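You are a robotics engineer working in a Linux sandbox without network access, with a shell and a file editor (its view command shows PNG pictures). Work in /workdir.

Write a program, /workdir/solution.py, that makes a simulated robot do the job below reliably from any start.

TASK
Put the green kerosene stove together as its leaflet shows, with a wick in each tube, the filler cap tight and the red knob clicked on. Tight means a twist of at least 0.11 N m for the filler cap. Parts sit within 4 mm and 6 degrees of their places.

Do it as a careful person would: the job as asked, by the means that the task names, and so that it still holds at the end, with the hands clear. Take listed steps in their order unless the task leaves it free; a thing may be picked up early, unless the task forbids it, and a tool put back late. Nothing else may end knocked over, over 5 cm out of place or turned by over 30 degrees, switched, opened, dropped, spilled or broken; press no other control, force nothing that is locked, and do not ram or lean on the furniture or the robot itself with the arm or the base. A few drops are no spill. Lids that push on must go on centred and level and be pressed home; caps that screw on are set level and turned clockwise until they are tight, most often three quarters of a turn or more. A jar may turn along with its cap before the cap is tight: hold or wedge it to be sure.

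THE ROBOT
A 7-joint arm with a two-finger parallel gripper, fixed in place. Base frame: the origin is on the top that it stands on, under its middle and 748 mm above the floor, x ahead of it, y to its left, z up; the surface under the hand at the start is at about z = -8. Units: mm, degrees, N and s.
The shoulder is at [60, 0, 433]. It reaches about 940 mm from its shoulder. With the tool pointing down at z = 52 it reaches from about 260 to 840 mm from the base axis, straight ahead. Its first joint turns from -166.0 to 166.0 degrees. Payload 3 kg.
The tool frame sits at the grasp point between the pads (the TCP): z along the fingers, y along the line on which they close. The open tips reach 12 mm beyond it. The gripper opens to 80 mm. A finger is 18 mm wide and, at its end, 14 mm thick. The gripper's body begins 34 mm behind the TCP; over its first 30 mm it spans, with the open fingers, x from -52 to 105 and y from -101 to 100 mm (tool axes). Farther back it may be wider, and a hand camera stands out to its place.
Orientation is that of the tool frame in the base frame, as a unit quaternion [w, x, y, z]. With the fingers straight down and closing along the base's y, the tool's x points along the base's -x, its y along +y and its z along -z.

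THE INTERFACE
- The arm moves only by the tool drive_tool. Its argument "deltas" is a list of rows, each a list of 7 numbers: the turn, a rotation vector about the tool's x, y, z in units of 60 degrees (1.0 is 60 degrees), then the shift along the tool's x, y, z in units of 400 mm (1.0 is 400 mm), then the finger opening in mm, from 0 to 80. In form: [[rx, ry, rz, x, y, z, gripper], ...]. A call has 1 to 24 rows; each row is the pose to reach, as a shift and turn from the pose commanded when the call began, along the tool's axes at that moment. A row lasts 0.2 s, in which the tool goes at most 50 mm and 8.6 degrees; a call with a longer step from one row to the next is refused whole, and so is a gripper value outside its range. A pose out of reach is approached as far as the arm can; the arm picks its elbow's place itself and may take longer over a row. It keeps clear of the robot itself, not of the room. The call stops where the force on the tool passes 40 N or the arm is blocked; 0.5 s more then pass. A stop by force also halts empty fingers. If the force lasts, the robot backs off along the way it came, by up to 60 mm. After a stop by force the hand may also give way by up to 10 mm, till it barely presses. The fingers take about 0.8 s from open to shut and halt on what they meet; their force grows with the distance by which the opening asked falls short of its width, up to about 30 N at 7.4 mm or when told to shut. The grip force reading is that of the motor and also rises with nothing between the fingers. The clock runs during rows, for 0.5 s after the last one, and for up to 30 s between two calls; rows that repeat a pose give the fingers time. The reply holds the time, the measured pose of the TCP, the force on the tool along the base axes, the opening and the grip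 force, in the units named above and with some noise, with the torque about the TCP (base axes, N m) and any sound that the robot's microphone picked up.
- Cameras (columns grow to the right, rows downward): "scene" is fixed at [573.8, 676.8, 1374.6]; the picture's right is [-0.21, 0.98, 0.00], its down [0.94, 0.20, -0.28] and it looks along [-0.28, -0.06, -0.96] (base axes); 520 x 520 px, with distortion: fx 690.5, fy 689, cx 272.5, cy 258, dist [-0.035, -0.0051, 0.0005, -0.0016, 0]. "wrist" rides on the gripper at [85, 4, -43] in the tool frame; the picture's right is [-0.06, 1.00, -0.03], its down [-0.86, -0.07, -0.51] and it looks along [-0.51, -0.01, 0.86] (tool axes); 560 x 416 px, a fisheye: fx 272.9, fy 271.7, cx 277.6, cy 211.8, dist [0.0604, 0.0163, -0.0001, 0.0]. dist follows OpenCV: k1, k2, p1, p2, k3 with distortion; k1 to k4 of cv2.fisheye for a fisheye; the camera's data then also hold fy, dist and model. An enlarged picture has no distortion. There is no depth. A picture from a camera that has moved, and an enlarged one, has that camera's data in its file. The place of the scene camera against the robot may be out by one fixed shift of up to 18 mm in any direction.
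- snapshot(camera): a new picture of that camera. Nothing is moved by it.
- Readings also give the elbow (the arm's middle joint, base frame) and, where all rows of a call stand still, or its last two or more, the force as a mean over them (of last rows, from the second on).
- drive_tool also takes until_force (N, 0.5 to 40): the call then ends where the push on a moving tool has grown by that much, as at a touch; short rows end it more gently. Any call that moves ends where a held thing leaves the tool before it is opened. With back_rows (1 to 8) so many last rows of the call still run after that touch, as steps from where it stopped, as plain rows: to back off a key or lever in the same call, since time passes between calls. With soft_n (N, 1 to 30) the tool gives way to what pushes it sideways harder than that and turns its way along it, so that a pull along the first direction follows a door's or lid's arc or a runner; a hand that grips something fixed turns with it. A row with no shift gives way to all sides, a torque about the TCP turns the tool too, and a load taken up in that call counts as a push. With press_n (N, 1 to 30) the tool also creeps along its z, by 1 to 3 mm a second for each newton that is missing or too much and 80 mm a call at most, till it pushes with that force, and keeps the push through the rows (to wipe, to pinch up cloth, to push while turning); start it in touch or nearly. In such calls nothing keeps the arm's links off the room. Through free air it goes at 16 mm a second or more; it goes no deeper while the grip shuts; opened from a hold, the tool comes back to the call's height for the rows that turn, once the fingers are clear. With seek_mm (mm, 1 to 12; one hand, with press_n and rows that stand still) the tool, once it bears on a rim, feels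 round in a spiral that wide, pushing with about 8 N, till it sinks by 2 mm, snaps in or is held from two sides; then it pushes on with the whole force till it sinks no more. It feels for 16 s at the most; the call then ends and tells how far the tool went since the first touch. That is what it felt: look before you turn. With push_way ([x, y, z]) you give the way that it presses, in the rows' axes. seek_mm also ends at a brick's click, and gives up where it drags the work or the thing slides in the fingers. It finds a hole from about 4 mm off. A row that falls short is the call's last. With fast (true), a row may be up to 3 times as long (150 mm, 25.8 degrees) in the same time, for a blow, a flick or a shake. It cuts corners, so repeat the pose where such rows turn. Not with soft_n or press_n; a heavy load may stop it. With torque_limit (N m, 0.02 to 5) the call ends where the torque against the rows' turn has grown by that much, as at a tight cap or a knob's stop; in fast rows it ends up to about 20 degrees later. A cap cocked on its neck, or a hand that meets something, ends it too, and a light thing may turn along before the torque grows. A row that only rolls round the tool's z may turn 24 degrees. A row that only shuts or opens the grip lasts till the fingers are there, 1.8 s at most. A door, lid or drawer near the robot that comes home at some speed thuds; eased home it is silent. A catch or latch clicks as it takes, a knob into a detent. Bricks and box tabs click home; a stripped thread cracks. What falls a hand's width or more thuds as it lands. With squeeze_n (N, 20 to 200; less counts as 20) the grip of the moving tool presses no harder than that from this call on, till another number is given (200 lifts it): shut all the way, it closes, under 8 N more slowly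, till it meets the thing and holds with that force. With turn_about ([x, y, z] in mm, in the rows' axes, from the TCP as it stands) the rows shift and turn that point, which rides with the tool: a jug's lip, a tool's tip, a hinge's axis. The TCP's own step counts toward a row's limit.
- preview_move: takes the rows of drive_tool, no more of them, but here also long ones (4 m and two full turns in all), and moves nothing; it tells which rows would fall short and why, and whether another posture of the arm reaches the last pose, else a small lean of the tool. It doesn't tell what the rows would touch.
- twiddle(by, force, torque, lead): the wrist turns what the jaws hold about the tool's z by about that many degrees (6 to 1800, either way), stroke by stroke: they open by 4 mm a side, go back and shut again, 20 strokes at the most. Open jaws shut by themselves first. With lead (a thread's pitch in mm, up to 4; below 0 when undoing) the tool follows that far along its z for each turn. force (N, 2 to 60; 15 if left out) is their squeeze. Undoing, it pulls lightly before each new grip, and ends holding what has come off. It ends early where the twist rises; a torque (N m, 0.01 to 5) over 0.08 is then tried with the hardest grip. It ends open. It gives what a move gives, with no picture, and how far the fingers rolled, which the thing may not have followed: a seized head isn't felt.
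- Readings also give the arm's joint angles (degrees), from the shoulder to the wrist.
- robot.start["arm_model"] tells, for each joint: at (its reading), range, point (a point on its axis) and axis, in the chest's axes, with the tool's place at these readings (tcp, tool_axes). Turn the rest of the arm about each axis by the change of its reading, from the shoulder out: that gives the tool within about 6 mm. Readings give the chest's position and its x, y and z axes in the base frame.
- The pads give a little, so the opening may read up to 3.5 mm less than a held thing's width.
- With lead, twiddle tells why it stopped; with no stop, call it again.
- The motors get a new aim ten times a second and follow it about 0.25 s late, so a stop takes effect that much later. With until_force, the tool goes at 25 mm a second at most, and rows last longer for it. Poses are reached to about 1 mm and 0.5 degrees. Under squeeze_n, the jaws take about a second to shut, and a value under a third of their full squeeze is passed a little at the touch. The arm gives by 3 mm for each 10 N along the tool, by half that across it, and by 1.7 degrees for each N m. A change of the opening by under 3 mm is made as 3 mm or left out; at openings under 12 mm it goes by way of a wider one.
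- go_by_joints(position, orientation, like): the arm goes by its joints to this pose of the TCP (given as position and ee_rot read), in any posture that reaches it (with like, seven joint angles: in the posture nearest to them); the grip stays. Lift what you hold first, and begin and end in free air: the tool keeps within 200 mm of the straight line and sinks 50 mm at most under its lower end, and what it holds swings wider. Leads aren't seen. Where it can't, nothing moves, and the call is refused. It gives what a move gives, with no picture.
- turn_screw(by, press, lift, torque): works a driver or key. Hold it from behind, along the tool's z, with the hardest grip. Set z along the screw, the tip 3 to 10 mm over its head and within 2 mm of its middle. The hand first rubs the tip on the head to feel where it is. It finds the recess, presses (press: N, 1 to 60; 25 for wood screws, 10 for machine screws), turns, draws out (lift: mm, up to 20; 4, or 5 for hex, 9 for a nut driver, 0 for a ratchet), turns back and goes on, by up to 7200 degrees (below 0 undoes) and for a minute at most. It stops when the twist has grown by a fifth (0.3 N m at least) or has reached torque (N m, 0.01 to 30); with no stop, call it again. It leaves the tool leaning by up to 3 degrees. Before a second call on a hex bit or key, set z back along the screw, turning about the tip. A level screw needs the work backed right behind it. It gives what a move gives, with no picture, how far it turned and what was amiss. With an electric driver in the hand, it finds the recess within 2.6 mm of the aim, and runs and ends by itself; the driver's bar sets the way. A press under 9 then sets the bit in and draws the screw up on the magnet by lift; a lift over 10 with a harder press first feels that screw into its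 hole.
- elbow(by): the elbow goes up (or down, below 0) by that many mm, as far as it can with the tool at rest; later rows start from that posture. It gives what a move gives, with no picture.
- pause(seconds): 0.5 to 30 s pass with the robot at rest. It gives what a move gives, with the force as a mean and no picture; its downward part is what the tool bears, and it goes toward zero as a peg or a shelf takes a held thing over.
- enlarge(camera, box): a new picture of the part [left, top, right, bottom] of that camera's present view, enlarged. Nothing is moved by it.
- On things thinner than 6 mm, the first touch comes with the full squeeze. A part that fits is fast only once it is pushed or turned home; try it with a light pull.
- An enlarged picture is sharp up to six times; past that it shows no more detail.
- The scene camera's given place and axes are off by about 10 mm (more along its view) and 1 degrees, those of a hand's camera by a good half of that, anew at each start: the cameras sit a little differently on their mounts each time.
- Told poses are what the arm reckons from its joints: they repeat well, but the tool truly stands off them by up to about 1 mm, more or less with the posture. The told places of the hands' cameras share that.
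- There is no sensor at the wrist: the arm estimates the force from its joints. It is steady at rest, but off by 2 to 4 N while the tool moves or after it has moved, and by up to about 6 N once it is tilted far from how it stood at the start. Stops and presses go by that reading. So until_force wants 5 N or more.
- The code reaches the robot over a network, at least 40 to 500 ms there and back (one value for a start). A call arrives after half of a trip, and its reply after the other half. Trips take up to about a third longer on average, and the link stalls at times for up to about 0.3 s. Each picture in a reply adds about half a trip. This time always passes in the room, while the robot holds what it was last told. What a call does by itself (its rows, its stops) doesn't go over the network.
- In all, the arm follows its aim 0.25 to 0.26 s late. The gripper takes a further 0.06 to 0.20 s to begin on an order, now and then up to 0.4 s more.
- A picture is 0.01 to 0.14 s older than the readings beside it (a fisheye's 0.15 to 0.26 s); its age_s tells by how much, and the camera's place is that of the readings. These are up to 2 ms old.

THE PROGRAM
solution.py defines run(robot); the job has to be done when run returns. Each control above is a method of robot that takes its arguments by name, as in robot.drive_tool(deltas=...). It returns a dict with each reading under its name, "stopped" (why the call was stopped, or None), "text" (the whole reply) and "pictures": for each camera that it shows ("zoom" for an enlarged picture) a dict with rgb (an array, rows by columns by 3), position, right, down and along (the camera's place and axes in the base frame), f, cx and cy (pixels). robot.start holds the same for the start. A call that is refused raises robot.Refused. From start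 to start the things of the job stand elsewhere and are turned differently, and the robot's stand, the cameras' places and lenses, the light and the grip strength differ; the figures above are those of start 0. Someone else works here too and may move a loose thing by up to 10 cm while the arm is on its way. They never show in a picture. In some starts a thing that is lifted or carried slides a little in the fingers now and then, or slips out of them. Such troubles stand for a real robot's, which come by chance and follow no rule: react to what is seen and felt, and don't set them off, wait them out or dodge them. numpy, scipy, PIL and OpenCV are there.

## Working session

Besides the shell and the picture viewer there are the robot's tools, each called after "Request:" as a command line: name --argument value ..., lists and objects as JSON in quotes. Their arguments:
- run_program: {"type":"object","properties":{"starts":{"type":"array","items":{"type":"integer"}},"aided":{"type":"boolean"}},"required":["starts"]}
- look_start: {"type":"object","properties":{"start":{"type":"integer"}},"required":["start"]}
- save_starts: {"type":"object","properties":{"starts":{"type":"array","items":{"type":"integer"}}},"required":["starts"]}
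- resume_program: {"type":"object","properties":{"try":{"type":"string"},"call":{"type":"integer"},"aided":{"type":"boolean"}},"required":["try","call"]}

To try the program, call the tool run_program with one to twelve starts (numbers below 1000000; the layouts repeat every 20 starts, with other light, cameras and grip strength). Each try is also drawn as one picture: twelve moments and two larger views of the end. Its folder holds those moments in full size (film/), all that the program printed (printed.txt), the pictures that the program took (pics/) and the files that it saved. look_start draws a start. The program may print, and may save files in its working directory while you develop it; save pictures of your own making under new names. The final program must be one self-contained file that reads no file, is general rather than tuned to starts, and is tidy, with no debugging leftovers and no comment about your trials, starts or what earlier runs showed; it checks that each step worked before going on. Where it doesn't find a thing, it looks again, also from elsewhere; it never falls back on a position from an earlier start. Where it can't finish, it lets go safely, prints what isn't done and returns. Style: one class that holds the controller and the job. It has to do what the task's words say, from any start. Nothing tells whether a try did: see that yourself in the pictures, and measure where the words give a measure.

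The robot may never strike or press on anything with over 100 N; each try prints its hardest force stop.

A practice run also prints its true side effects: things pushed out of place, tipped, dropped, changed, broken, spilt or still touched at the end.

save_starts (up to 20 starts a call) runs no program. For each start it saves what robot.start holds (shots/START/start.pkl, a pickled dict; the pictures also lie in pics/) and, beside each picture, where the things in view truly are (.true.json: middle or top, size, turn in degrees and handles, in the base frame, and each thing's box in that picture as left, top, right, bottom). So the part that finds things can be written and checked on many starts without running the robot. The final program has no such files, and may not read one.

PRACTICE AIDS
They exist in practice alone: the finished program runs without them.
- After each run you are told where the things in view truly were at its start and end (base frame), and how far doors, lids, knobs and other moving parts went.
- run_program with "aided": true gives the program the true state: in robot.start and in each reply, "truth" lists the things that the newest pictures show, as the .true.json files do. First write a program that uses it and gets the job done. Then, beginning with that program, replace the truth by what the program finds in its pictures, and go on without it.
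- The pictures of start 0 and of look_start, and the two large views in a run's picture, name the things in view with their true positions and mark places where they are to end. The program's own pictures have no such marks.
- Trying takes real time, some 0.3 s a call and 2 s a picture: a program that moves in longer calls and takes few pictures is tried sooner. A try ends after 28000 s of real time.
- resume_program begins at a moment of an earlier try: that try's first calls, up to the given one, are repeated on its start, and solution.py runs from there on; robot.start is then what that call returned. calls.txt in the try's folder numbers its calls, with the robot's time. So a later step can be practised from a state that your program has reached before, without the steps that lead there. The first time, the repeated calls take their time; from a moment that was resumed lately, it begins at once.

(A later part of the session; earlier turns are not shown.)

```bash
cd /workdir && wc -l src/* && ls runs | tail -20
```

```text
  278 src/1_head.py
  449 src/2_vision.py
  651 src/3_job.py
 1378 total
019_start9
020_start1
020_start10
020_start15
020_start16
020_start17
020_start18
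020_start19
020_start4
021_start1
021_start15
021_start16
021_start17
021_start18
021_start4
022_start1
022_start15
022_start16
022_start18
022_start4
```

```bash
cd /workdir && cat src/1_head.py
```

```text
"""Puts the kerosene stove together in the leaflet's order.

Lengths are in mm and angles in degrees; a pose is a 4 x 4 matrix in the base frame.
"""
import re
from itertools import product
from types import SimpleNamespace

import cv2
import numpy as np
from numpy.linalg import inv, norm
from scipy.optimize import least_squares
from scipy.spatial import KDTree
from scipy.spatial.transform import Rotation


def polar(radius, angle):
    return radius * np.array([np.cos(np.radians(angle)), np.sin(np.radians(angle))])


def drum(radius, low, high, edges, at=(0.0, 0.0), bore=0.0):
    """An upright cylinder. Edges names what shows: (t)op, (f)oot, (s)ides, the bore's (T)op and (F)oot."""
    return SimpleNamespace(radius=radius, low=low, high=high, edges=edges, at=np.array(at), bore=bore)


def grasp(tips, width, mirror, aside=0.0, floor=0.0):
    """How high the finger tips hold a part and across what width, about which height this is mirrored for a
    grip from below, how far off the part's axis they hold, and how low they may go on the stove."""
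    return SimpleNamespace(tips=tips, width=width, mirror=mirror, aside=aside, floor=floor)


# The stove at its nominal size; each part's origin is the middle of its foot.
TUBES = [polar(34.43, 60 * k) for k in range(6)]
SOCKETS = [polar(88, 90 + 120 * k) for k in range(3)]
NECK = polar(86, -90)
SPINDLE = polar(86.7, 30)
HOLDER_FLOOR = 5.8
SHAPES = {
    "tank": [drum(107.1, 0, 56.3, "t"), drum(61.0, 60, 67.6, "t"), drum(56.9, 60, 71.5, "t"),
             drum(45.2, 72, 79.2, "t"), drum(43.0, 72, 83.5, "t"),
             drum(20.5, 84, 98.5, "t"), drum(16.9, 84, 103.4, "t"),
             drum(10.6, 60, 72.4, "t", NECK), drum(8.24, 73, 73.65, "t", NECK),
             drum(2.93, 60, 77.7, "t", SPINDLE)]
            + [d for at in TUBES for d in (drum(7.77, 84, 115.6, "t", at, 7), drum(5.98, 114, 114.6, "t", at))]
            + [d for at in SOCKETS for d in (drum(8.9, 60, 75.6, "t", at, 7), drum(5.03, 73, 73.5, "t", at))],
    "cap": [drum(14.9, 0, 14.0, "tfsF", bore=11.9), drum(12.9, 14, 16.0, "t")],
    "knob": [drum(13.2, 0, 14.0, "fsF", bore=4.5), drum(13.45, 14, 14.7, "t"), drum(10.45, 14.7, 17.8, "t")],
    "wick": [drum(5.45, 1.0, 16.1, "tfs"), drum(5.25, 16.1, 53.2, "ts")],
    "held wick": [drum(5.45, 1.6, 16.1, "tfs"), drum(5.3, 16.1, 53, "s"), drum(4.6, 53, 54, "t")],
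    "stored wick": [drum(6.4, 0, 20.2, "t"), drum(5.3, 20.2, 53.2, "ts")],
    "inner": [drum(22.6, 0, 84.8, "tfsTF", bore=20.9)],
    "spreader": [drum(17.7, 0, 8.0, "f"), drum(28.8, 8, 10.0, "tf"), drum(27.95, 10, 11.8, "t"),
                 drum(7.5, 12, 26.9, "ts"), drum(6.5, 26.9, 27.85, "t")],
    "outer": [drum(47.2, 0, 100.0, "tfsTF", bore=45.45)],
    "shield": [drum(63.9, 0, 114.6, "tfsTF", bore=62.0)],
    "stand": [drum(96.55, 121, 130, "tfTF", bore=75.6)] + [drum(4.0, 2, 121, "fs", at) for at in SOCKETS],
}
BARS = [(np.r_[polar(44, a) + polar(side, a + 90), 143], np.r_[polar(94, a) + polar(side, a + 90), 143])
        for a in (90, 210, 330) for side in (-3, 3)]
RIMS = {"tank": [(107.1, 56.3), (61, 67.6)], "cap": [(14.2, 14.5)], "knob": [(13.3, 14.5)],
        "stored wick": [(5.3, 53.0)], "inner": [(22.8, 84.8)], "spreader": [(28.7, 10)],
        "outer": [(47.4, 100)], "shield": [(64.1, 114.6)], "stand": [(96.55, 128), (75.6, 126)]}
GRASPS = {"cap": grasp(6.5, 29.4, 7.5, floor=73), "knob": grasp(7, 26.4, 8, floor=72.5),
          "wick": grasp(38, 10.6, 27, floor=117), "inner": grasp(67, 45.2, 42.4, floor=139),
          "spreader": grasp(14, 15, 9), "outer": grasp(91, 1.8, 50, 46.3, floor=172.7),
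          "shield": grasp(105, 1.9, 57.3, 63, floor=173), "stand": grasp(118, 21, 125.5, 86.1, floor=176)}
GRASPS_FROM_BELOW = {**GRASPS, "spreader": grasp(-1.5, 57.6, 9)}
SLEEVES = ("inner", "outer", "shield")

# The leaflet's steps: each part and its seat in the tank's frame.
STEPS = ([("cap", (*NECK, 63.5)), ("knob", (*SPINDLE, 66))] + [("wick", (*at, 83.5)) for at in TUBES]
         + [("inner", (0, 0, 83.5)), ("spreader", (0, 0, 159.3)), ("outer", (0, 0, 71.5)),
            ("shield", (0, 0, 60)), ("stand", (0, 0, 60))])
# How far over its seat a part is still clear of everything, and from how far over it the seat guides it.
ENTRIES = {"cap": (17, 6), "knob": (17, 6), "wick": (37, 22), "inner": (59, 18), "spreader": (15, 4),
           "outer": (20, 11), "shield": (20, 10), "stand": (22, 12)}
TIGHT = 0.11
NAMES = {"cap": "filler cap", "knob": "red knob", "wick": "wick", "inner": "inner sleeve", "spreader": "spreader",
         "outer": "outer sleeve", "shield": "heat shield", "stand": "pot stand", "tank": "tank"}

SHOULDER = np.array([60.0, 0.0, 433.0])
ARM_REACH = (216, 706)
PLATE = np.array(list(product(range(-170, 171, 20), repeat=2)))


# ---------------------------------------------------------------- geometry

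def cheapest(options):
    """Of some tuples that begin with a cost, the one that costs least."""
    return min(options, key=lambda option: option[0])


def wrap(angle):
    return (angle + 180) % 360 - 180


def unit(v):
    return v / np.maximum(norm(v, axis=-1, keepdims=True), 1e-9)


def bearing(v):
    return float(np.degrees(np.arctan2(v[1], v[0])))


def frame(place=(0, 0, 0), turn=(0, 0, 0)):
    """The pose at this place, turned by this rotation vector."""
    pose = np.eye(4)
    pose[:3, :3] = Rotation.from_rotvec(turn, degrees=True).as_matrix()
    pose[:3, 3] = place
    return pose


def spin(angle):
    return frame(turn=(0, 0, angle))


def turn_of(pose):
    return Rotation.from_matrix(pose[:3, :3]).as_rotvec(degrees=True)


def upended(pose, height):
    """The pose turned over about this height of its own."""
    return pose @ frame((0, 0, 2 * height), (0, 180, 0))


def tilt_of(pose):
    return float(np.degrees(np.arccos(np.clip(pose[2, 2], -1, 1))))


def carry(pose, points):
    return np.asarray(points, float) @ pose[:3, :3].T + pose[:3, 3]


def raised(pose, by):
    return frame((0, 0, by)) @ pose


def at_least(pose, height):
    return raised(pose, max(0, height - pose[2, 3]))


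def apart(one, other):
    return float(norm(one[:3, 3] - other[:3, 3]))


def turned(offsets, angle):
    return np.array(offsets) @ spin(angle)[:2, :2].T


# ---------------------------------------------------------------- the arm and the hand

def downward(place, heading, pitch=0.0, roll=0.0):
    """The tool with its fingers down and leaning towards the heading by the pitch; its camera trails."""
    pose = frame(place)
    pose[:3, :3] = Rotation.from_euler("ZYX", [heading, -pitch, roll], degrees=True).as_matrix() * [-1, 1, -1]
    return pose


def heading_of(tool):
    return bearing([tool[1, 1] - tool[0, 0], -tool[0, 1] - tool[1, 0]])


def azimuth(place):
    return bearing(place[:2] - SHOULDER[:2])


def wrist_turn(tool):
    """About how far the last joint stands from the middle of its range."""
    return wrap(heading_of(tool) - azimuth(tool[:3, 3]) - 45)


def wrist_of(tool):
    """Where the wrist's joints meet, in the tool's frame."""
    return np.r_[88 * unit(carry(inv(tool), SHOULDER)[:2]), -207]


def reach_of(tool):
    """The way from the shoulder to the wrist."""
    return carry(tool, wrist_of(tool)) - SHOULDER


def reachable(tool):
    reach = reach_of(tool)
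    return ARM_REACH[0] < norm(reach) < ARM_REACH[1] and norm(reach[:2]) > 130 and abs(wrist_turn(tool)) < 150


def eased(tool):
    """The pose, leaning outward as far as the wrist needs to keep its distance from the shoulder."""
    lean = frame(tool[:3, 3], np.r_[polar(1, azimuth(tool[:3, 3]) + 90), 0]) @ frame(-tool[:3, 3])
    while norm(reach_of(tool)) < ARM_REACH[0]:
        tool = lean @ tool
    return tool


def in_rows(start, poses):
    """The poses, eased, with more between those that are too far apart for one row."""
    rows = [start]
    for pose in map(eased, poses):
        last, change = rows[-1], inv(rows[-1]) @ pose
        count = int(max(norm(change[:3, 3]) / 48, norm(turn_of(change)) / 8.2)) + 1
        rows += [last @ frame(t * change[:3, 3], t * turn_of(change)) for t in np.arange(1, count + 1) / count]
    return rows[1:]


def path(start, end, step):
    """Poses on an arc round the base, turning the way that the last joint's range allows."""
    places = np.array([(azimuth(p[:3, 3]), norm(p[:2, 3] - SHOULDER[:2]), p[2, 3]) for p in (start, end)])
    change = places[1] - places[0]
    length = norm(change * (np.radians(places[:, 1].max()), 1, 1))
    swing = wrist_turn(end) - wrist_turn(start) + change[0]
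    first, last = [turn_of(inv(downward((0, 0, 0), heading_of(p))) @ p) for p in (start, end)]
    count = int(max(length / step, np.hypot(swing, norm(last - first)) / 7.2)) + 1
    poses = []
    for t in np.arange(1, count + 1) / count:
        around, radius, height = places[0] + t * change
        poses.append(downward(np.r_[SHOULDER[:2] + polar(radius, around), height], heading_of(start) + t * swing)
                     @ frame(turn=(1 - t) * first + t * last))
    return poses


def finger_boxes(opening):
    """The fingers as boxes (middle, half size) in the tool's frame."""
    return [box for side in (-1, 1) for box in (((0, side * (opening / 2 + 7), 3), (9, 7, 9)),
                                                ((0, side * (opening / 2 + 12), -11), (10, 9, 5)),
                                                ((0, side * (opening / 2 + 18), -25), (10, 9, 9)))]


def body_boxes(tool):
    """The hand's body, its camera, the wrist and the forearm's end, likewise."""
    wrist, reach = wrist_of(tool), reach_of(tool)
    elbow = SHOULDER + reach / 2 + (0, 0, np.sqrt(max(355 ** 2 - reach @ reach / 4, 0)))
    return [((0, 0, -52), (20, 101, 18)), ((0, 0, -90), (28, 101, 20)), ((-36, 0, -78), (16, 16, 32)),
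            ((65, 0, -78), (48, 20, 32)), ((0, 0, -195), (50, 50, 85)), (wrist - (0, 0, 33), (55, 55, 90)),
            (wrist + 110 * unit(carry(inv(tool), elbow) - wrist), (50, 50, 50))]


def tips_height(tool, opening):
    return carry(tool, list(product((-9, 9), (-opening / 2 - 14, opening / 2 + 14), [12])))[:, 2].min()


def box_points(middle, half, spacing):
    axes = [np.linspace(-h, h, int(2 * h / spacing) + 2) for h in half]
    return middle + np.stack(np.meshgrid(*axes), axis=-1).reshape(-1, 3)


def crowding(tool, opening, points, table):
    """A cost for how near the hand comes to the points or the table; from about 10 on, it touches."""
    local = carry(inv(tool), points)
    cost = 0.0
    for boxes, wanted, floor in ((finger_boxes(opening), 8, table - 2), (body_boxes(tool), 25, table + 2)):
        for middle, half in boxes:
            room = min((np.abs(local - middle) - half).max(1).min(initial=99),
                       carry(tool, middle)[2] - np.abs(tool[2, :3]) @ half - floor)
            cost += 4 * max(0, 1 - room / wanted) + 3 * max(0, 2 - room)
    return cost


def inside(points, region):
    """How far each point lies within the region's outline, seen from above."""
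    edge = cv2.convexHull(np.float32(region[:, :2]))
    return np.array([cv2.pointPolygonTest(edge, point[:2], True) for point in points])


def skyline(tops, spread):
    """A function that tells the greatest height within the spread of some points."""
    def cells(points):
        return tuple(np.clip(np.round(points[:, :2].T / 5).astype(int) + 300, 0, 599))

    heights = np.full((600, 600), -99, np.float32)
    np.maximum.at(heights, cells(tops), tops[:, 2])
    heights = cv2.dilate(heights, cv2.getStructuringElement(cv2.MORPH_ELLIPSE, (2 * (spread // 5) + 1,) * 2))
    return lambda points: heights[cells(points)]


def columns(tops, floor):
    """Fills the space under these points, as the hand comes from above."""
    points = np.vstack([tops - [0, 0, depth] for depth in range(0, 300, 15)])
    return points[points[:, 2] > floor]
```

```bash
cd /workdir && cat src/2_vision.py
```

```text
# ---------------------------------------------------------------- pictures

def camera_pose(picture):
    pose = frame(picture["position"])
    axes = np.array([picture["right"], picture["down"], picture["along"]]).T
    pose[:3, :3] = Rotation.from_matrix(axes).as_matrix()
    return pose


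def make_view(picture, fix):
    """A picture with its camera's pose, put right by the mount's error."""
    told = camera_pose(picture)
    image = cv2.GaussianBlur(picture["rgb"].astype(np.float32), (0, 0), 0.8)
    return SimpleNamespace(lens=picture, image=image, told=told, pose=told @ fix, screens=[],
                           clear=np.ones(image.shape[:2], np.float32))


def project(view, points):
    lens = view.lens
    local = (np.asarray(points, float) - view.pose[:3, 3]) @ view.pose[:3, :3]
    if lens.get("model") == "fisheye":
        off = np.maximum(norm(local[..., :2], axis=-1, keepdims=True), 1e-9)
        angle = np.arctan2(off, local[..., 2:])
        flat = local[..., :2] / off * angle * np.polyval(np.r_[lens["dist"][::-1], 1], angle ** 2)
    else:
        flat = local[..., :2] / np.maximum(local[..., 2:], 1e-3)
    return flat * [lens["f"], lens.get("fy", lens["f"])] + [lens["cx"], lens["cy"]]


def blank_hand(view, tool, opening):
    """Marks the parts of the view that the hand covers or the fisheye leaves dark."""
    body = [((0, y, -42), (24, 10, 10)) for y in range(-90, 91, 20)]
    for middle, half in finger_boxes(opening) + body:
        pixels = np.clip(project(view, carry(tool, box_points(middle, half, 12))), -9999, 9999)
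        cv2.fillConvexPoly(view.clear, cv2.convexHull(np.int32(pixels.round())), 0)
    if view.lens.get("model") == "fisheye":
        middle = int(view.lens["cx"]), int(view.lens["cy"])
        view.clear *= cv2.circle(np.zeros_like(view.clear), middle, int(1.05 * view.lens["f"]), 1, -1)


def sample(image, pixels):
    """The image's values at an array of pixels; zero outside the image."""
    grid = np.clip(pixels, -9, 9999).reshape(1, -1, 2).astype(np.float32)
    values = [cv2.remap(image, grid[:, k:k + 30000], None, cv2.INTER_LINEAR) for k in range(0, grid.shape[1], 30000)]
    return np.hstack(values).reshape(pixels.shape[:-1] + image.shape[2:])


def slopes(image):
    """The colour gradient's structure tensor (xx, xy, yy) at each pixel."""
    gx, gy = cv2.Sobel(image, -1, 1, 0) / 8, cv2.Sobel(image, -1, 0, 1) / 8
    return np.dstack([(gx * gx).sum(2), (gx * gy).sum(2), (gy * gy).sum(2)])


def edginess(tensor, nx, ny):
    """From 0 to 1: how clearly the colour changes along this normal and not across it."""
    xx, xy, yy = tensor[..., 0], tensor[..., 1], tensor[..., 2]
    along = np.maximum(xx * (nx * nx) + xy * (2 * nx * ny) + yy * (ny * ny), 0)
    excess = np.maximum(np.sqrt(along) - 1.5 * np.sqrt(np.maximum(xx + yy - along, 0)), 0)
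    return excess / (excess + 2)


def colour_at(view, pose, radius):
    """The median colour of a disc about the pose's origin."""
    disc = [np.r_[polar(radius * np.sqrt(k / 40), 137.5 * k), 0] for k in range(40)]
    return np.median(sample(view.image, project(view, carry(pose, disc))), axis=0) + 1


# ---------------------------------------------------------------- outlines

def model_of(shape, scale, fitted=()):
    """A shape at its size, with the upper edges of the parts fitted to it, given as (kind, seat)."""
    covers = [drum(d.radius, d.low + seat[2], d.high + seat[2], set(d.edges) & set("tT"), d.at + seat[:2], d.bore)
              for kind, seat in fitted for d in SHAPES[kind]]
    bare = [d for d in SHAPES[shape] if not any(norm(c.at - d.at) < 1 and not c.bore and c.radius > d.radius
                                                and c.low < d.high < c.high for c in covers)]
    return SimpleNamespace(shape=shape, drums=bare + covers, lines=BARS if shape == "stand" else [], scale=scale)


def circle(at, radius, height, count):
    return np.c_[at + polar(radius, np.arange(count) * 360 / count).T, np.full(count, height)]


def hull_of(model, pose):
    """Points on the model's rims and bars."""
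    points = [circle(d.at, radius, height, int(radius) + 6) for d in model.drums
              for radius in {d.radius, d.bore or d.radius} for height in (d.low, d.high)]
    return carry(pose, model.scale * np.vstack(points + [np.linspace(*line, 8) for line in model.lines]))


def ball_of(model, pose):
    """The middle and the radius of a ball around the model."""
    hull = hull_of(model, np.eye(4))
    middle = np.r_[0, 0, hull[:, 2].max() / 2]
    return carry(pose, middle), norm(hull - middle, axis=1).max()


def hidden(view, points, model, pose):
    """Which points lie behind the model; a point inside one of its cylinders isn't hidden by that one."""
    points = carry(inv(pose), points) / model.scale
    ray = carry(inv(pose), view.pose[:3, 3]) / model.scale - points
    flat = np.maximum((ray[:, :2] ** 2).sum(1), 1e-9)
    rise = np.where(np.abs(ray[:, 2]) < 1e-6, 1e-6, ray[:, 2])
    out = np.zeros(len(points), bool)
    for d in model.drums:
        off = points[:, :2] - d.at
        middle = -(off * ray[:, :2]).sum(1) / flat
        outer, inner = [np.sqrt(np.maximum(middle ** 2 - ((off ** 2).sum(1) - radius ** 2) / flat, 0))
                        for radius in (d.radius - 0.05, d.bore * 1.002)]
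        levels = np.sort([(d.low - points[:, 2]) / rise, (d.high - points[:, 2]) / rise], axis=0)
        for near, far in [(-outer, -inner), (inner, outer)] if d.bore else [(-outer, outer)]:
            enter, leave = np.maximum(middle + near, levels[0]), np.minimum(middle + far, levels[1])
            out |= (leave > enter + 1e-6) & (enter > -1e-6)
    return out


def outline(model, pose, view, screened=True):
    """The model's edges that the view can see, as points and tangents in the model's frame."""
    eye = carry(inv(pose), view.pose[:3, 3]) / model.scale
    points, tangents, lines = [], [], list(model.lines)
    for d in model.drums:
        count = int(np.clip(2.5 * d.radius, 24, 96))
        for edge, (radius, height) in zip("tfTF", product((d.radius, d.bore), (d.high, d.low))):
            if edge in d.edges:
                points.append(circle(d.at, radius, height, count))
                tangents.append(carry(spin(90), circle(0, 1, 0, count)))
        away = norm(eye[:2] - d.at)
        if "s" in d.edges and away > 1.3 * d.radius:
            for side in (-1, 1):
                at = d.at + polar(d.radius, bearing(eye[:2] - d.at) + side * np.degrees(np.arccos(d.radius / away)))
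                lines.append((np.r_[at, d.low], np.r_[at, d.high]))
    for start, end in lines:
        count = int(np.clip(norm(np.cross(end - start, unit(eye - start))) / 1.5, 2, 24))
        points.append(start + np.outer((np.arange(count) + 0.5) / count, end - start))
        tangents.append(np.tile(unit(end - start), (count, 1)))
    points, tangents = model.scale * np.vstack(points), np.vstack(tangents)
    placed = carry(pose, points)
    seen = (sample(view.clear, project(view, placed)) > 0.99) | (not screened)
    for screen in view.screens * screened + [(model, pose)]:
        seen &= ~hidden(view, placed, *screen)
    return points[seen], tangents[seen]


def normals(view, points, tangents):
    pixels = project(view, points)
    along = unit(project(view, points + 0.05 * tangents) - pixels)
    return pixels, np.stack([along[..., 1], -along[..., 0]], axis=-1)


def match(view, model, pose, trials, blur=0.0):
    """How well the outline, as seen at this pose, lies on edges at each of the trial poses."""
    points, tangents = outline(model, pose, view)
    if len(points) < 12:
        return np.zeros(len(trials))
    tensor = slopes(cv2.GaussianBlur(view.image, (0, 0), blur) * np.sqrt(1 + blur) if blur else view.image)
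    scores = []
    for batch in np.array_split(np.array(trials), len(trials) // 1000 + 1):
        turns = batch[:, :3, :3].transpose(0, 2, 1)
        pixels, normal = normals(view, points @ turns + batch[:, None, :3, 3], tangents @ turns)
        scores.append(edginess(sample(tensor, pixels), normal[..., 0], normal[..., 1]).mean(1))
    return np.concatenate(scores)


def find_edges(view, model, pose, reach):
    """Pairs each point of the outline with the nearest clear edge within reach (pixels)."""
    points, tangents = outline(model, pose, view)
    if not len(points):
        return SimpleNamespace(points=points, pixels=np.zeros((0, 2)), normal=np.zeros((0, 2)), weight=np.zeros(0))
    pixels, normal = normals(view, carry(pose, points), tangents @ pose[:3, :3].T)
    steps = np.arange(-reach - 1, reach + 1.1, 0.5)
    across = pixels[:, None] + normal[:, None] * steps[:, None]
    along = (normal[:, ::-1] * [-1, 1])[:, None]
    profile = sum(sample(view.image, across + k * along) for k in (-1.5, 0, 1.5)) / 3
    slope = norm(profile[:, 2:] - profile[:, :-2], axis=2)
    before, here, after, steps = slope[:, :-2], slope[:, 1:-1], slope[:, 2:], steps[2:-2]
    merit = ((here >= before) & (here > after)) * here / (here + 6) * np.exp(-(steps / reach) ** 2)
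    best = np.arange(len(points)), merit.argmax(1)
    bend = np.minimum(before[best] - 2 * here[best] + after[best], -1e-6)
    shift = steps[best[1]] + np.clip(0.25 * (before[best] - after[best]) / bend, -0.5, 0.5)
    weight = (merit[best] > 0) * np.clip((here[best] - 1) / 4, 0, 1)
    return SimpleNamespace(points=points, pixels=pixels + normal * shift[:, None], normal=normal, weight=weight)


def misses(view, pose, edges):
    return ((project(view, carry(pose, edges.points)) - edges.pixels) * edges.normal).sum(1)


def soft_misses(view, pose, edges):
    miss = misses(view, pose, edges)
    return edges.weight * np.sign(miss) * np.sqrt(np.log1p((miss / 0.7) ** 2))


def support(view, model, pose, within=1.2):
    """The share of the visible outline that lies on an edge."""
    edges = find_edges(view, model, pose, 2.5 * within)
    if len(edges.points) < 12:
        return 0.0
    return float(np.mean((np.abs(misses(view, pose, edges)) < within) * np.minimum(3 * edges.weight, 1)))


def refine(views, model, pose, give, pivot=None, reaches=(4, 2.5, 2)):
    """Fits the pose to the edges; give is how far it may shift along and turn about the pivot's axes."""
    pivot = pose if pivot is None else pivot
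    change = np.zeros(6)

    def moved(x):
        return pivot @ frame((x * give)[:3], (x * give)[3:]) @ inv(pivot) @ pose

    for reach in reaches:
        found = [(view, find_edges(view, model, moved(change), reach)) for view in views]
        change = least_squares(lambda x: np.concatenate([soft_misses(v, moved(x), e) for v, e in found] + [x]),
                               change, max_nfev=15).x
    return moved(change)


def refit(view, model, pose, trials, give, pivot=None):
    """Like refine, with the support; the best of the trial poses is taken instead where it fits clearly better."""
    scores = match(view, model, pose, trials, 1.5) - [apart(trial, pose) / 1000 for trial in trials]
    near, far = [refine([view], model, start, give, pivot, (6, 4, 2.5, 2)) for start in (pose, trials[scores.argmax()])]
    near, far = (near, support(view, model, near)), (far, support(view, model, far))
    return far if far[1] > near[1] + 0.08 else near


# ---------------------------------------------------------------- searching

def ground_grid(low, high, step):
    return np.dstack(np.meshgrid(np.arange(low[0], high[0], step), np.arange(low[1], high[1], step)))


def shifted(image, by):
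    return cv2.warpAffine(image, np.array([[1, 0, -by[0]], [0, 1, -by[1]]], float), image.shape[1::-1])


def rim_map(views, grid, rims):
    """For each place of the grid, how well the views show level circles (radius, height) about it."""
    step = grid[0, 1, 0] - grid[0, 0, 0]
    total, count = np.zeros((2,) + grid.shape[:2], np.float32)
    for view in views:
        for radius, height in rims:
            level = np.dstack([grid, np.full(grid.shape[:2], height)])
            rows, cols = np.nonzero(sample(view.clear, project(view, level[::8, ::8])))
            if not len(rows):
                continue
            part = np.s_[max(8 * rows.min() - 8, 0):8 * rows.max() + 9, max(8 * cols.min() - 8, 0):8 * cols.max() + 9]
            pixels = project(view, level[part])
            coarse = step * view.lens["f"] / abs(view.pose[2, 3] - height)
            image = cv2.GaussianBlur(view.image, (0, 0), 0.5 * coarse) if coarse > 1.5 else view.image
            seen = cv2.erode(np.float32(sample(view.clear, pixels) > 0.99), np.ones((3, 3)))
            tensor = slopes(sample(image, pixels)) * seen[..., None]
            for angle in np.arange(16) * 180 / 16:
                nx, ny = polar(1, angle).tolist()
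                edge = edginess(tensor, nx, ny)
                for side in (-1, 1):
                    total[part] += shifted(edge, polar(side * radius / step, angle))
                    count[part] += shifted(seen, polar(side * radius / step, angle))
    return total / np.maximum(count, 32 * len(rims) * min(len(views), 1.5))


def peaks(score, grid, spacing, most):
    """The best places of a map, as (score, place), no two of them close together."""
    score, found = score.copy(), []
    for _ in range(most):
        best = np.unravel_index(score.argmax(), score.shape)
        found.append((float(score[best]), grid[best]))
        score[norm(grid - grid[best], axis=2) < spacing] = 0
    return found


def best_pattern(score, grid, patterns):
    """Which pattern of offsets gathers the most from the map, and where: (score, index, place)."""
    step, found = grid[0, 1, 0] - grid[0, 0, 0], []
    for index, offsets in enumerate(patterns):
        total = sum(shifted(score, offset / step) for offset in offsets) / len(offsets)
        found.append((float(total.max()), index, grid[np.unravel_index(total.argmax(), total.shape)]))
    return max(found, key=lambda f: f[0])


def has_colour(view, model, pose):
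    """Whether what stands at this pose has the colour that tells the part from others of its size."""
    if model.shape not in ("cap", "knob", "spreader"):
        return True
    radius, height = model.scale * np.array(RIMS[model.shape][0])
    red, green, blue = np.log(colour_at(view, pose @ frame((0, 0, height)), 0.85 * radius))
    if model.shape == "cap":
        return 2 * green - red - blue > 0.05
    if model.shape == "knob":
        return red - green > 0.3 and 2 * green - red - blue < -0.05
    return red - blue < 0.4


def stand_up(view, model, foot):
    """The best upright pose of a model with its foot near this place, and how well the view bears it out."""
    pose = frame(foot)
    turns = {"tank": 360, "stand": 120}.get(model.shape, 0)
    if turns:
        pose = refine([view], model, pose, (2, 2, 0, 0, 0, 0), reaches=(5, 3))
        sectors = [[pose @ spin(start + a) for a in range(15)] for start in range(0, turns, 15)]
        pose = pose @ spin(np.argmax([match(view, model, trials[7], trials, 1) for trials in sectors]))
    pose = refine([view], model, pose, (2, 2, 0, 0, 0, 2 * bool(turns)))
    return pose, support(view, model, pose)


def rims_of(model, level):
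    return [(radius * model.scale, level + height * model.scale) for radius, height in RIMS[model.shape]]


def spot(view, model, near, span, most=3):
    """The upright things of this shape that a view shows around a place, as (pose, support), best first."""
    rims = rims_of(model, near[2])
    grid = ground_grid(near[:2] - span - rims[0][0], near[:2] + span + rims[0][0], 0.8)
    found = [stand_up(view, model, np.r_[place, near[2]])
             for _, place in peaks(rim_map([view], grid, rims), grid, 10, most)]
    return sorted([f for f in found if has_colour(view, model, f[0])], key=lambda f: -f[1])


def relief(views, grid, table):
    """Points over the table where the views agree on some texture."""
    step, level = grid[0, 1, 0] - grid[0, 0, 0], np.dstack([grid, np.full(grid.shape[:2], table)])
    layers = []
    for view in views:
        pixels = project(view, level)
        flat = np.log(sample(view.image, pixels) + 15)
        seen = cv2.erode(np.float32(sample(view.clear, pixels) > 0.99), np.ones((13, 13)))
        layers.append(np.dstack([(flat - cv2.GaussianBlur(flat, (0, 0), 3)) * seen[..., None], seen]))
    heights, scores = np.arange(0, 280, 5.0), []
    for height in heights:
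        total = squares = 0
        for view, layer in zip(views, layers):
            shrink = 1 - height / (view.pose[2, 3] - table)
            warp = np.c_[shrink * np.eye(2), (1 - shrink) * (view.pose[:2, 3] - grid[0, 0]) / step]
            layer = cv2.warpAffine(layer, warp, grid.shape[1::-1])
            total, squares = total + layer, squares + layer ** 2
        power, count = squares[..., :3].sum(2), np.maximum(total[..., 3], 3)
        shared = ((total[..., :3] ** 2).sum(2) - power) / (count - 1)
        scores.append(cv2.blur(shared, (5, 5)) / (cv2.blur(power, (5, 5)) + 0.003 * count))
    scores = np.array(scores)
    top = ((scores > np.maximum(0.5, 0.93 * scores.max(0))) * heights[:, None, None]).max(0)
    return np.dstack([grid, table + top])[::2, ::2][top[::2, ::2] > 12]


# ---------------------------------------------------------------- parts that have fallen

def novelty(earlier, views, grid, height):
    """For each place of the grid, how much the views show there that earlier ones from the same places did not."""
    level, total, count = np.dstack([grid, np.full(grid.shape[:2], height)]), 0, 0.5
    for pair in zip(earlier, views):
        old, new = [np.sqrt(slopes(np.log(sample(v.image, project(v, level)) + 25))[..., ::2].sum(2)) for v in pair]
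        gain = np.maximum(new - 1.3 * cv2.dilate(old, np.ones((3, 3))) - 0.02, 0)
        weight = cv2.erode(sample(pair[1].clear, project(pair[1], level)), np.ones((9, 9)))
        weight = weight * np.exp(-(norm(grid - pair[1].pose[:2, 3], axis=2) / 450) ** 2)
        total, count = total + weight * gain / (gain + 0.02), count + weight
    return total / count


def edge_maps(view, shrink):
    """Coarse maps of the view's edges, one for each of 12 directions; clutter counts for less."""
    tensor, spread = slopes(view.image), np.ones((2 * int(shrink) + 1,) * 2)
    maps = [cv2.blur(edginess(tensor, *polar(1, angle).tolist()), (3, 3)) for angle in range(0, 180, 15)]
    maps = np.array([cv2.resize(cv2.dilate(edges, spread), None, fx=1 / shrink, fy=1 / shrink,
                                interpolation=cv2.INTER_AREA) for edges in maps])
    return maps - 0.6 * maps.mean(0)


def rough_poses(views, model, near, table):
    """For each way that the model's axis may point, the pose near this place that fits best; best first."""
    middle, radius = ball_of(model, frame(near))
    places = box_points(middle + (0, 0, 15), (30 + radius / 2, 30 + radius / 2, 25 + radius / 2), radius / 13)
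    layers, found = [], []
    for view in views:
        shrink = view.lens["f"] * radius / norm(middle - view.pose[:3, 3]) / 16
        layers.append((view, shrink, edge_maps(view, shrink), (project(view, places) + 0.5) / shrink - 0.5))
    for k in range(240):
        axis = np.r_[polar(np.degrees(np.arccos(1 - k / 119.5)), 137.5 * k), 0]
        pose, total = frame(middle, axis) @ frame(near - middle), 0
        for view, shrink, maps, cells in layers:
            points, tangents = outline(model, pose, view, screened=False)
            pixels, normal = normals(view, carry(pose, points[::2]), tangents[::2] @ pose[:3, :3].T)
            score = sum(shifted(maps[round(bearing(way) / 15) % 12], offset)
                        for way, offset in zip(normal, (pixels - project(view, middle)) / shrink))
            total += sample(score, cells) / len(pixels)
        total[places[:, 2] - middle[2] + hull_of(model, pose)[:, 2].min() < table - radius / 5] = 0
        found.append((-total.max(), frame(places[total.argmax()] - middle) @ pose))
    return [pose for _, pose in sorted(found, key=lambda f: f[0])]


def polish(views, model, pose):
    """Fits a rough pose in all its freedoms; gives it with its support."""
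    radius, noise = ball_of(model, pose)[1], np.random.default_rng(0).uniform(-1, 1, (400, 6))
    for size in (1, 0.6, 0.35):
        if model.shape == "stand":
            pose = max((pose @ spin(angle) for angle in range(0, 120, 4)),
                       key=lambda p: sum(support(view, model, p, 4) for view in views))
        pivot = frame(ball_of(model, pose)[0])
        trials = [pose] + [pivot @ frame(x[:3] * radius / 14, x[3:] * 9) @ inv(pivot) @ pose for x in size * noise]
        pose = trials[sum(match(view, model, pose, trials, 3 * size) for view in views).argmax()]
    pose = refine(views, model, pose, (2, 2, 2, 3, 3, 3), pivot, (6, 4, 2.5, 2))
    return pose, np.mean(sorted(support(view, model, pose, 1.8) for view in views)[1:])


def spot_fallen(views, model, near, table, known):
    """The poses, whichever way up, in which the views show a part near this place, other than at the known ones."""
    starts = []
    for pose in rough_poses(views, model, near, table):
        if (all(tilt_of(inv(other) @ pose) > 25 for other in starts)
                and all(norm(ball_of(model, pose)[0] - ball_of(model, other)[0]) > 15 for other in known)
                and sum(has_colour(view, model, pose) for view in views) >= len(views) / 2):
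            starts.append(pose)
    found = sorted((polish(views, model, pose) for pose in starts[:5]), key=lambda f: -f[1])
    return [pose for pose, quality in found if quality > 0.66]


# ---------------------------------------------------------------- the camera's mount

def spot_bare_tank(view, near):
    """The tank's pose and size as one view suggests them, and how well that fits."""
    grid = ground_grid(near - 100, near + 100, 0.7)
    tubes = cv2.GaussianBlur(rim_map([view], grid, [(7.6, 108), (5.9, 107)]), (0, 0), 0.8)
    trials = [(size, angle) for size in np.arange(0.84, 1.16, 0.02) for angle in np.arange(0, 60, 1.5)]
    _, index, place = best_pattern(tubes, grid, [size * turned(TUBES, angle) for size, angle in trials])
    size, angle = trials[index]
    model = model_of("tank", size)
    poses = [refine([view], model, frame(np.r_[place, 108 - 115.6 * size], (0, 0, angle + 60 * k)),
                    (3, 3, 5, 1, 1, 2)) for k in range(6)]
    pose = max(poses, key=lambda p: support(view, model, p))
    return pose, size, support(view, model, pose)


def solve_mount(views, sightings):
    """The camera mount's error and the tank's pose and size that agree with all views."""
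    edges = [find_edges(v, model_of("tank", size), pose, 2) for v, (pose, size, _) in zip(views, sightings)]
    for found, (_, size, _) in zip(edges, sightings):
        found.points = found.points / size

    def unpack(x):
        return frame(x[:3], x[3:6]), frame(x[6:9], (0, 0, x[9])), x[10] / 100

    def residuals(x):
        fix, pose, scale = unpack(x)
        out = [x[:6] / [6, 6, 6, 1, 1, 1], x[11:] / 0.08]
        for view, found, stray in zip(views, edges, x[11:].reshape(-1, 3)):
            view.pose = frame(stray) @ view.told @ fix
            out.append(found.weight * misses(view, pose @ np.diag([scale, scale, scale, 1]), found))
        return np.concatenate(out)

    pose, size, _ = sightings[0]
    start = np.r_[np.zeros(6), pose[:3, 3], bearing(pose[:, 0]), 100 * size, np.zeros(3 * len(views))]
    result = least_squares(residuals, least_squares(residuals, start).x, loss="soft_l1", f_scale=0.5)
    return unpack(result.x) + (float(np.abs(result.x[11:]).max()),)
```

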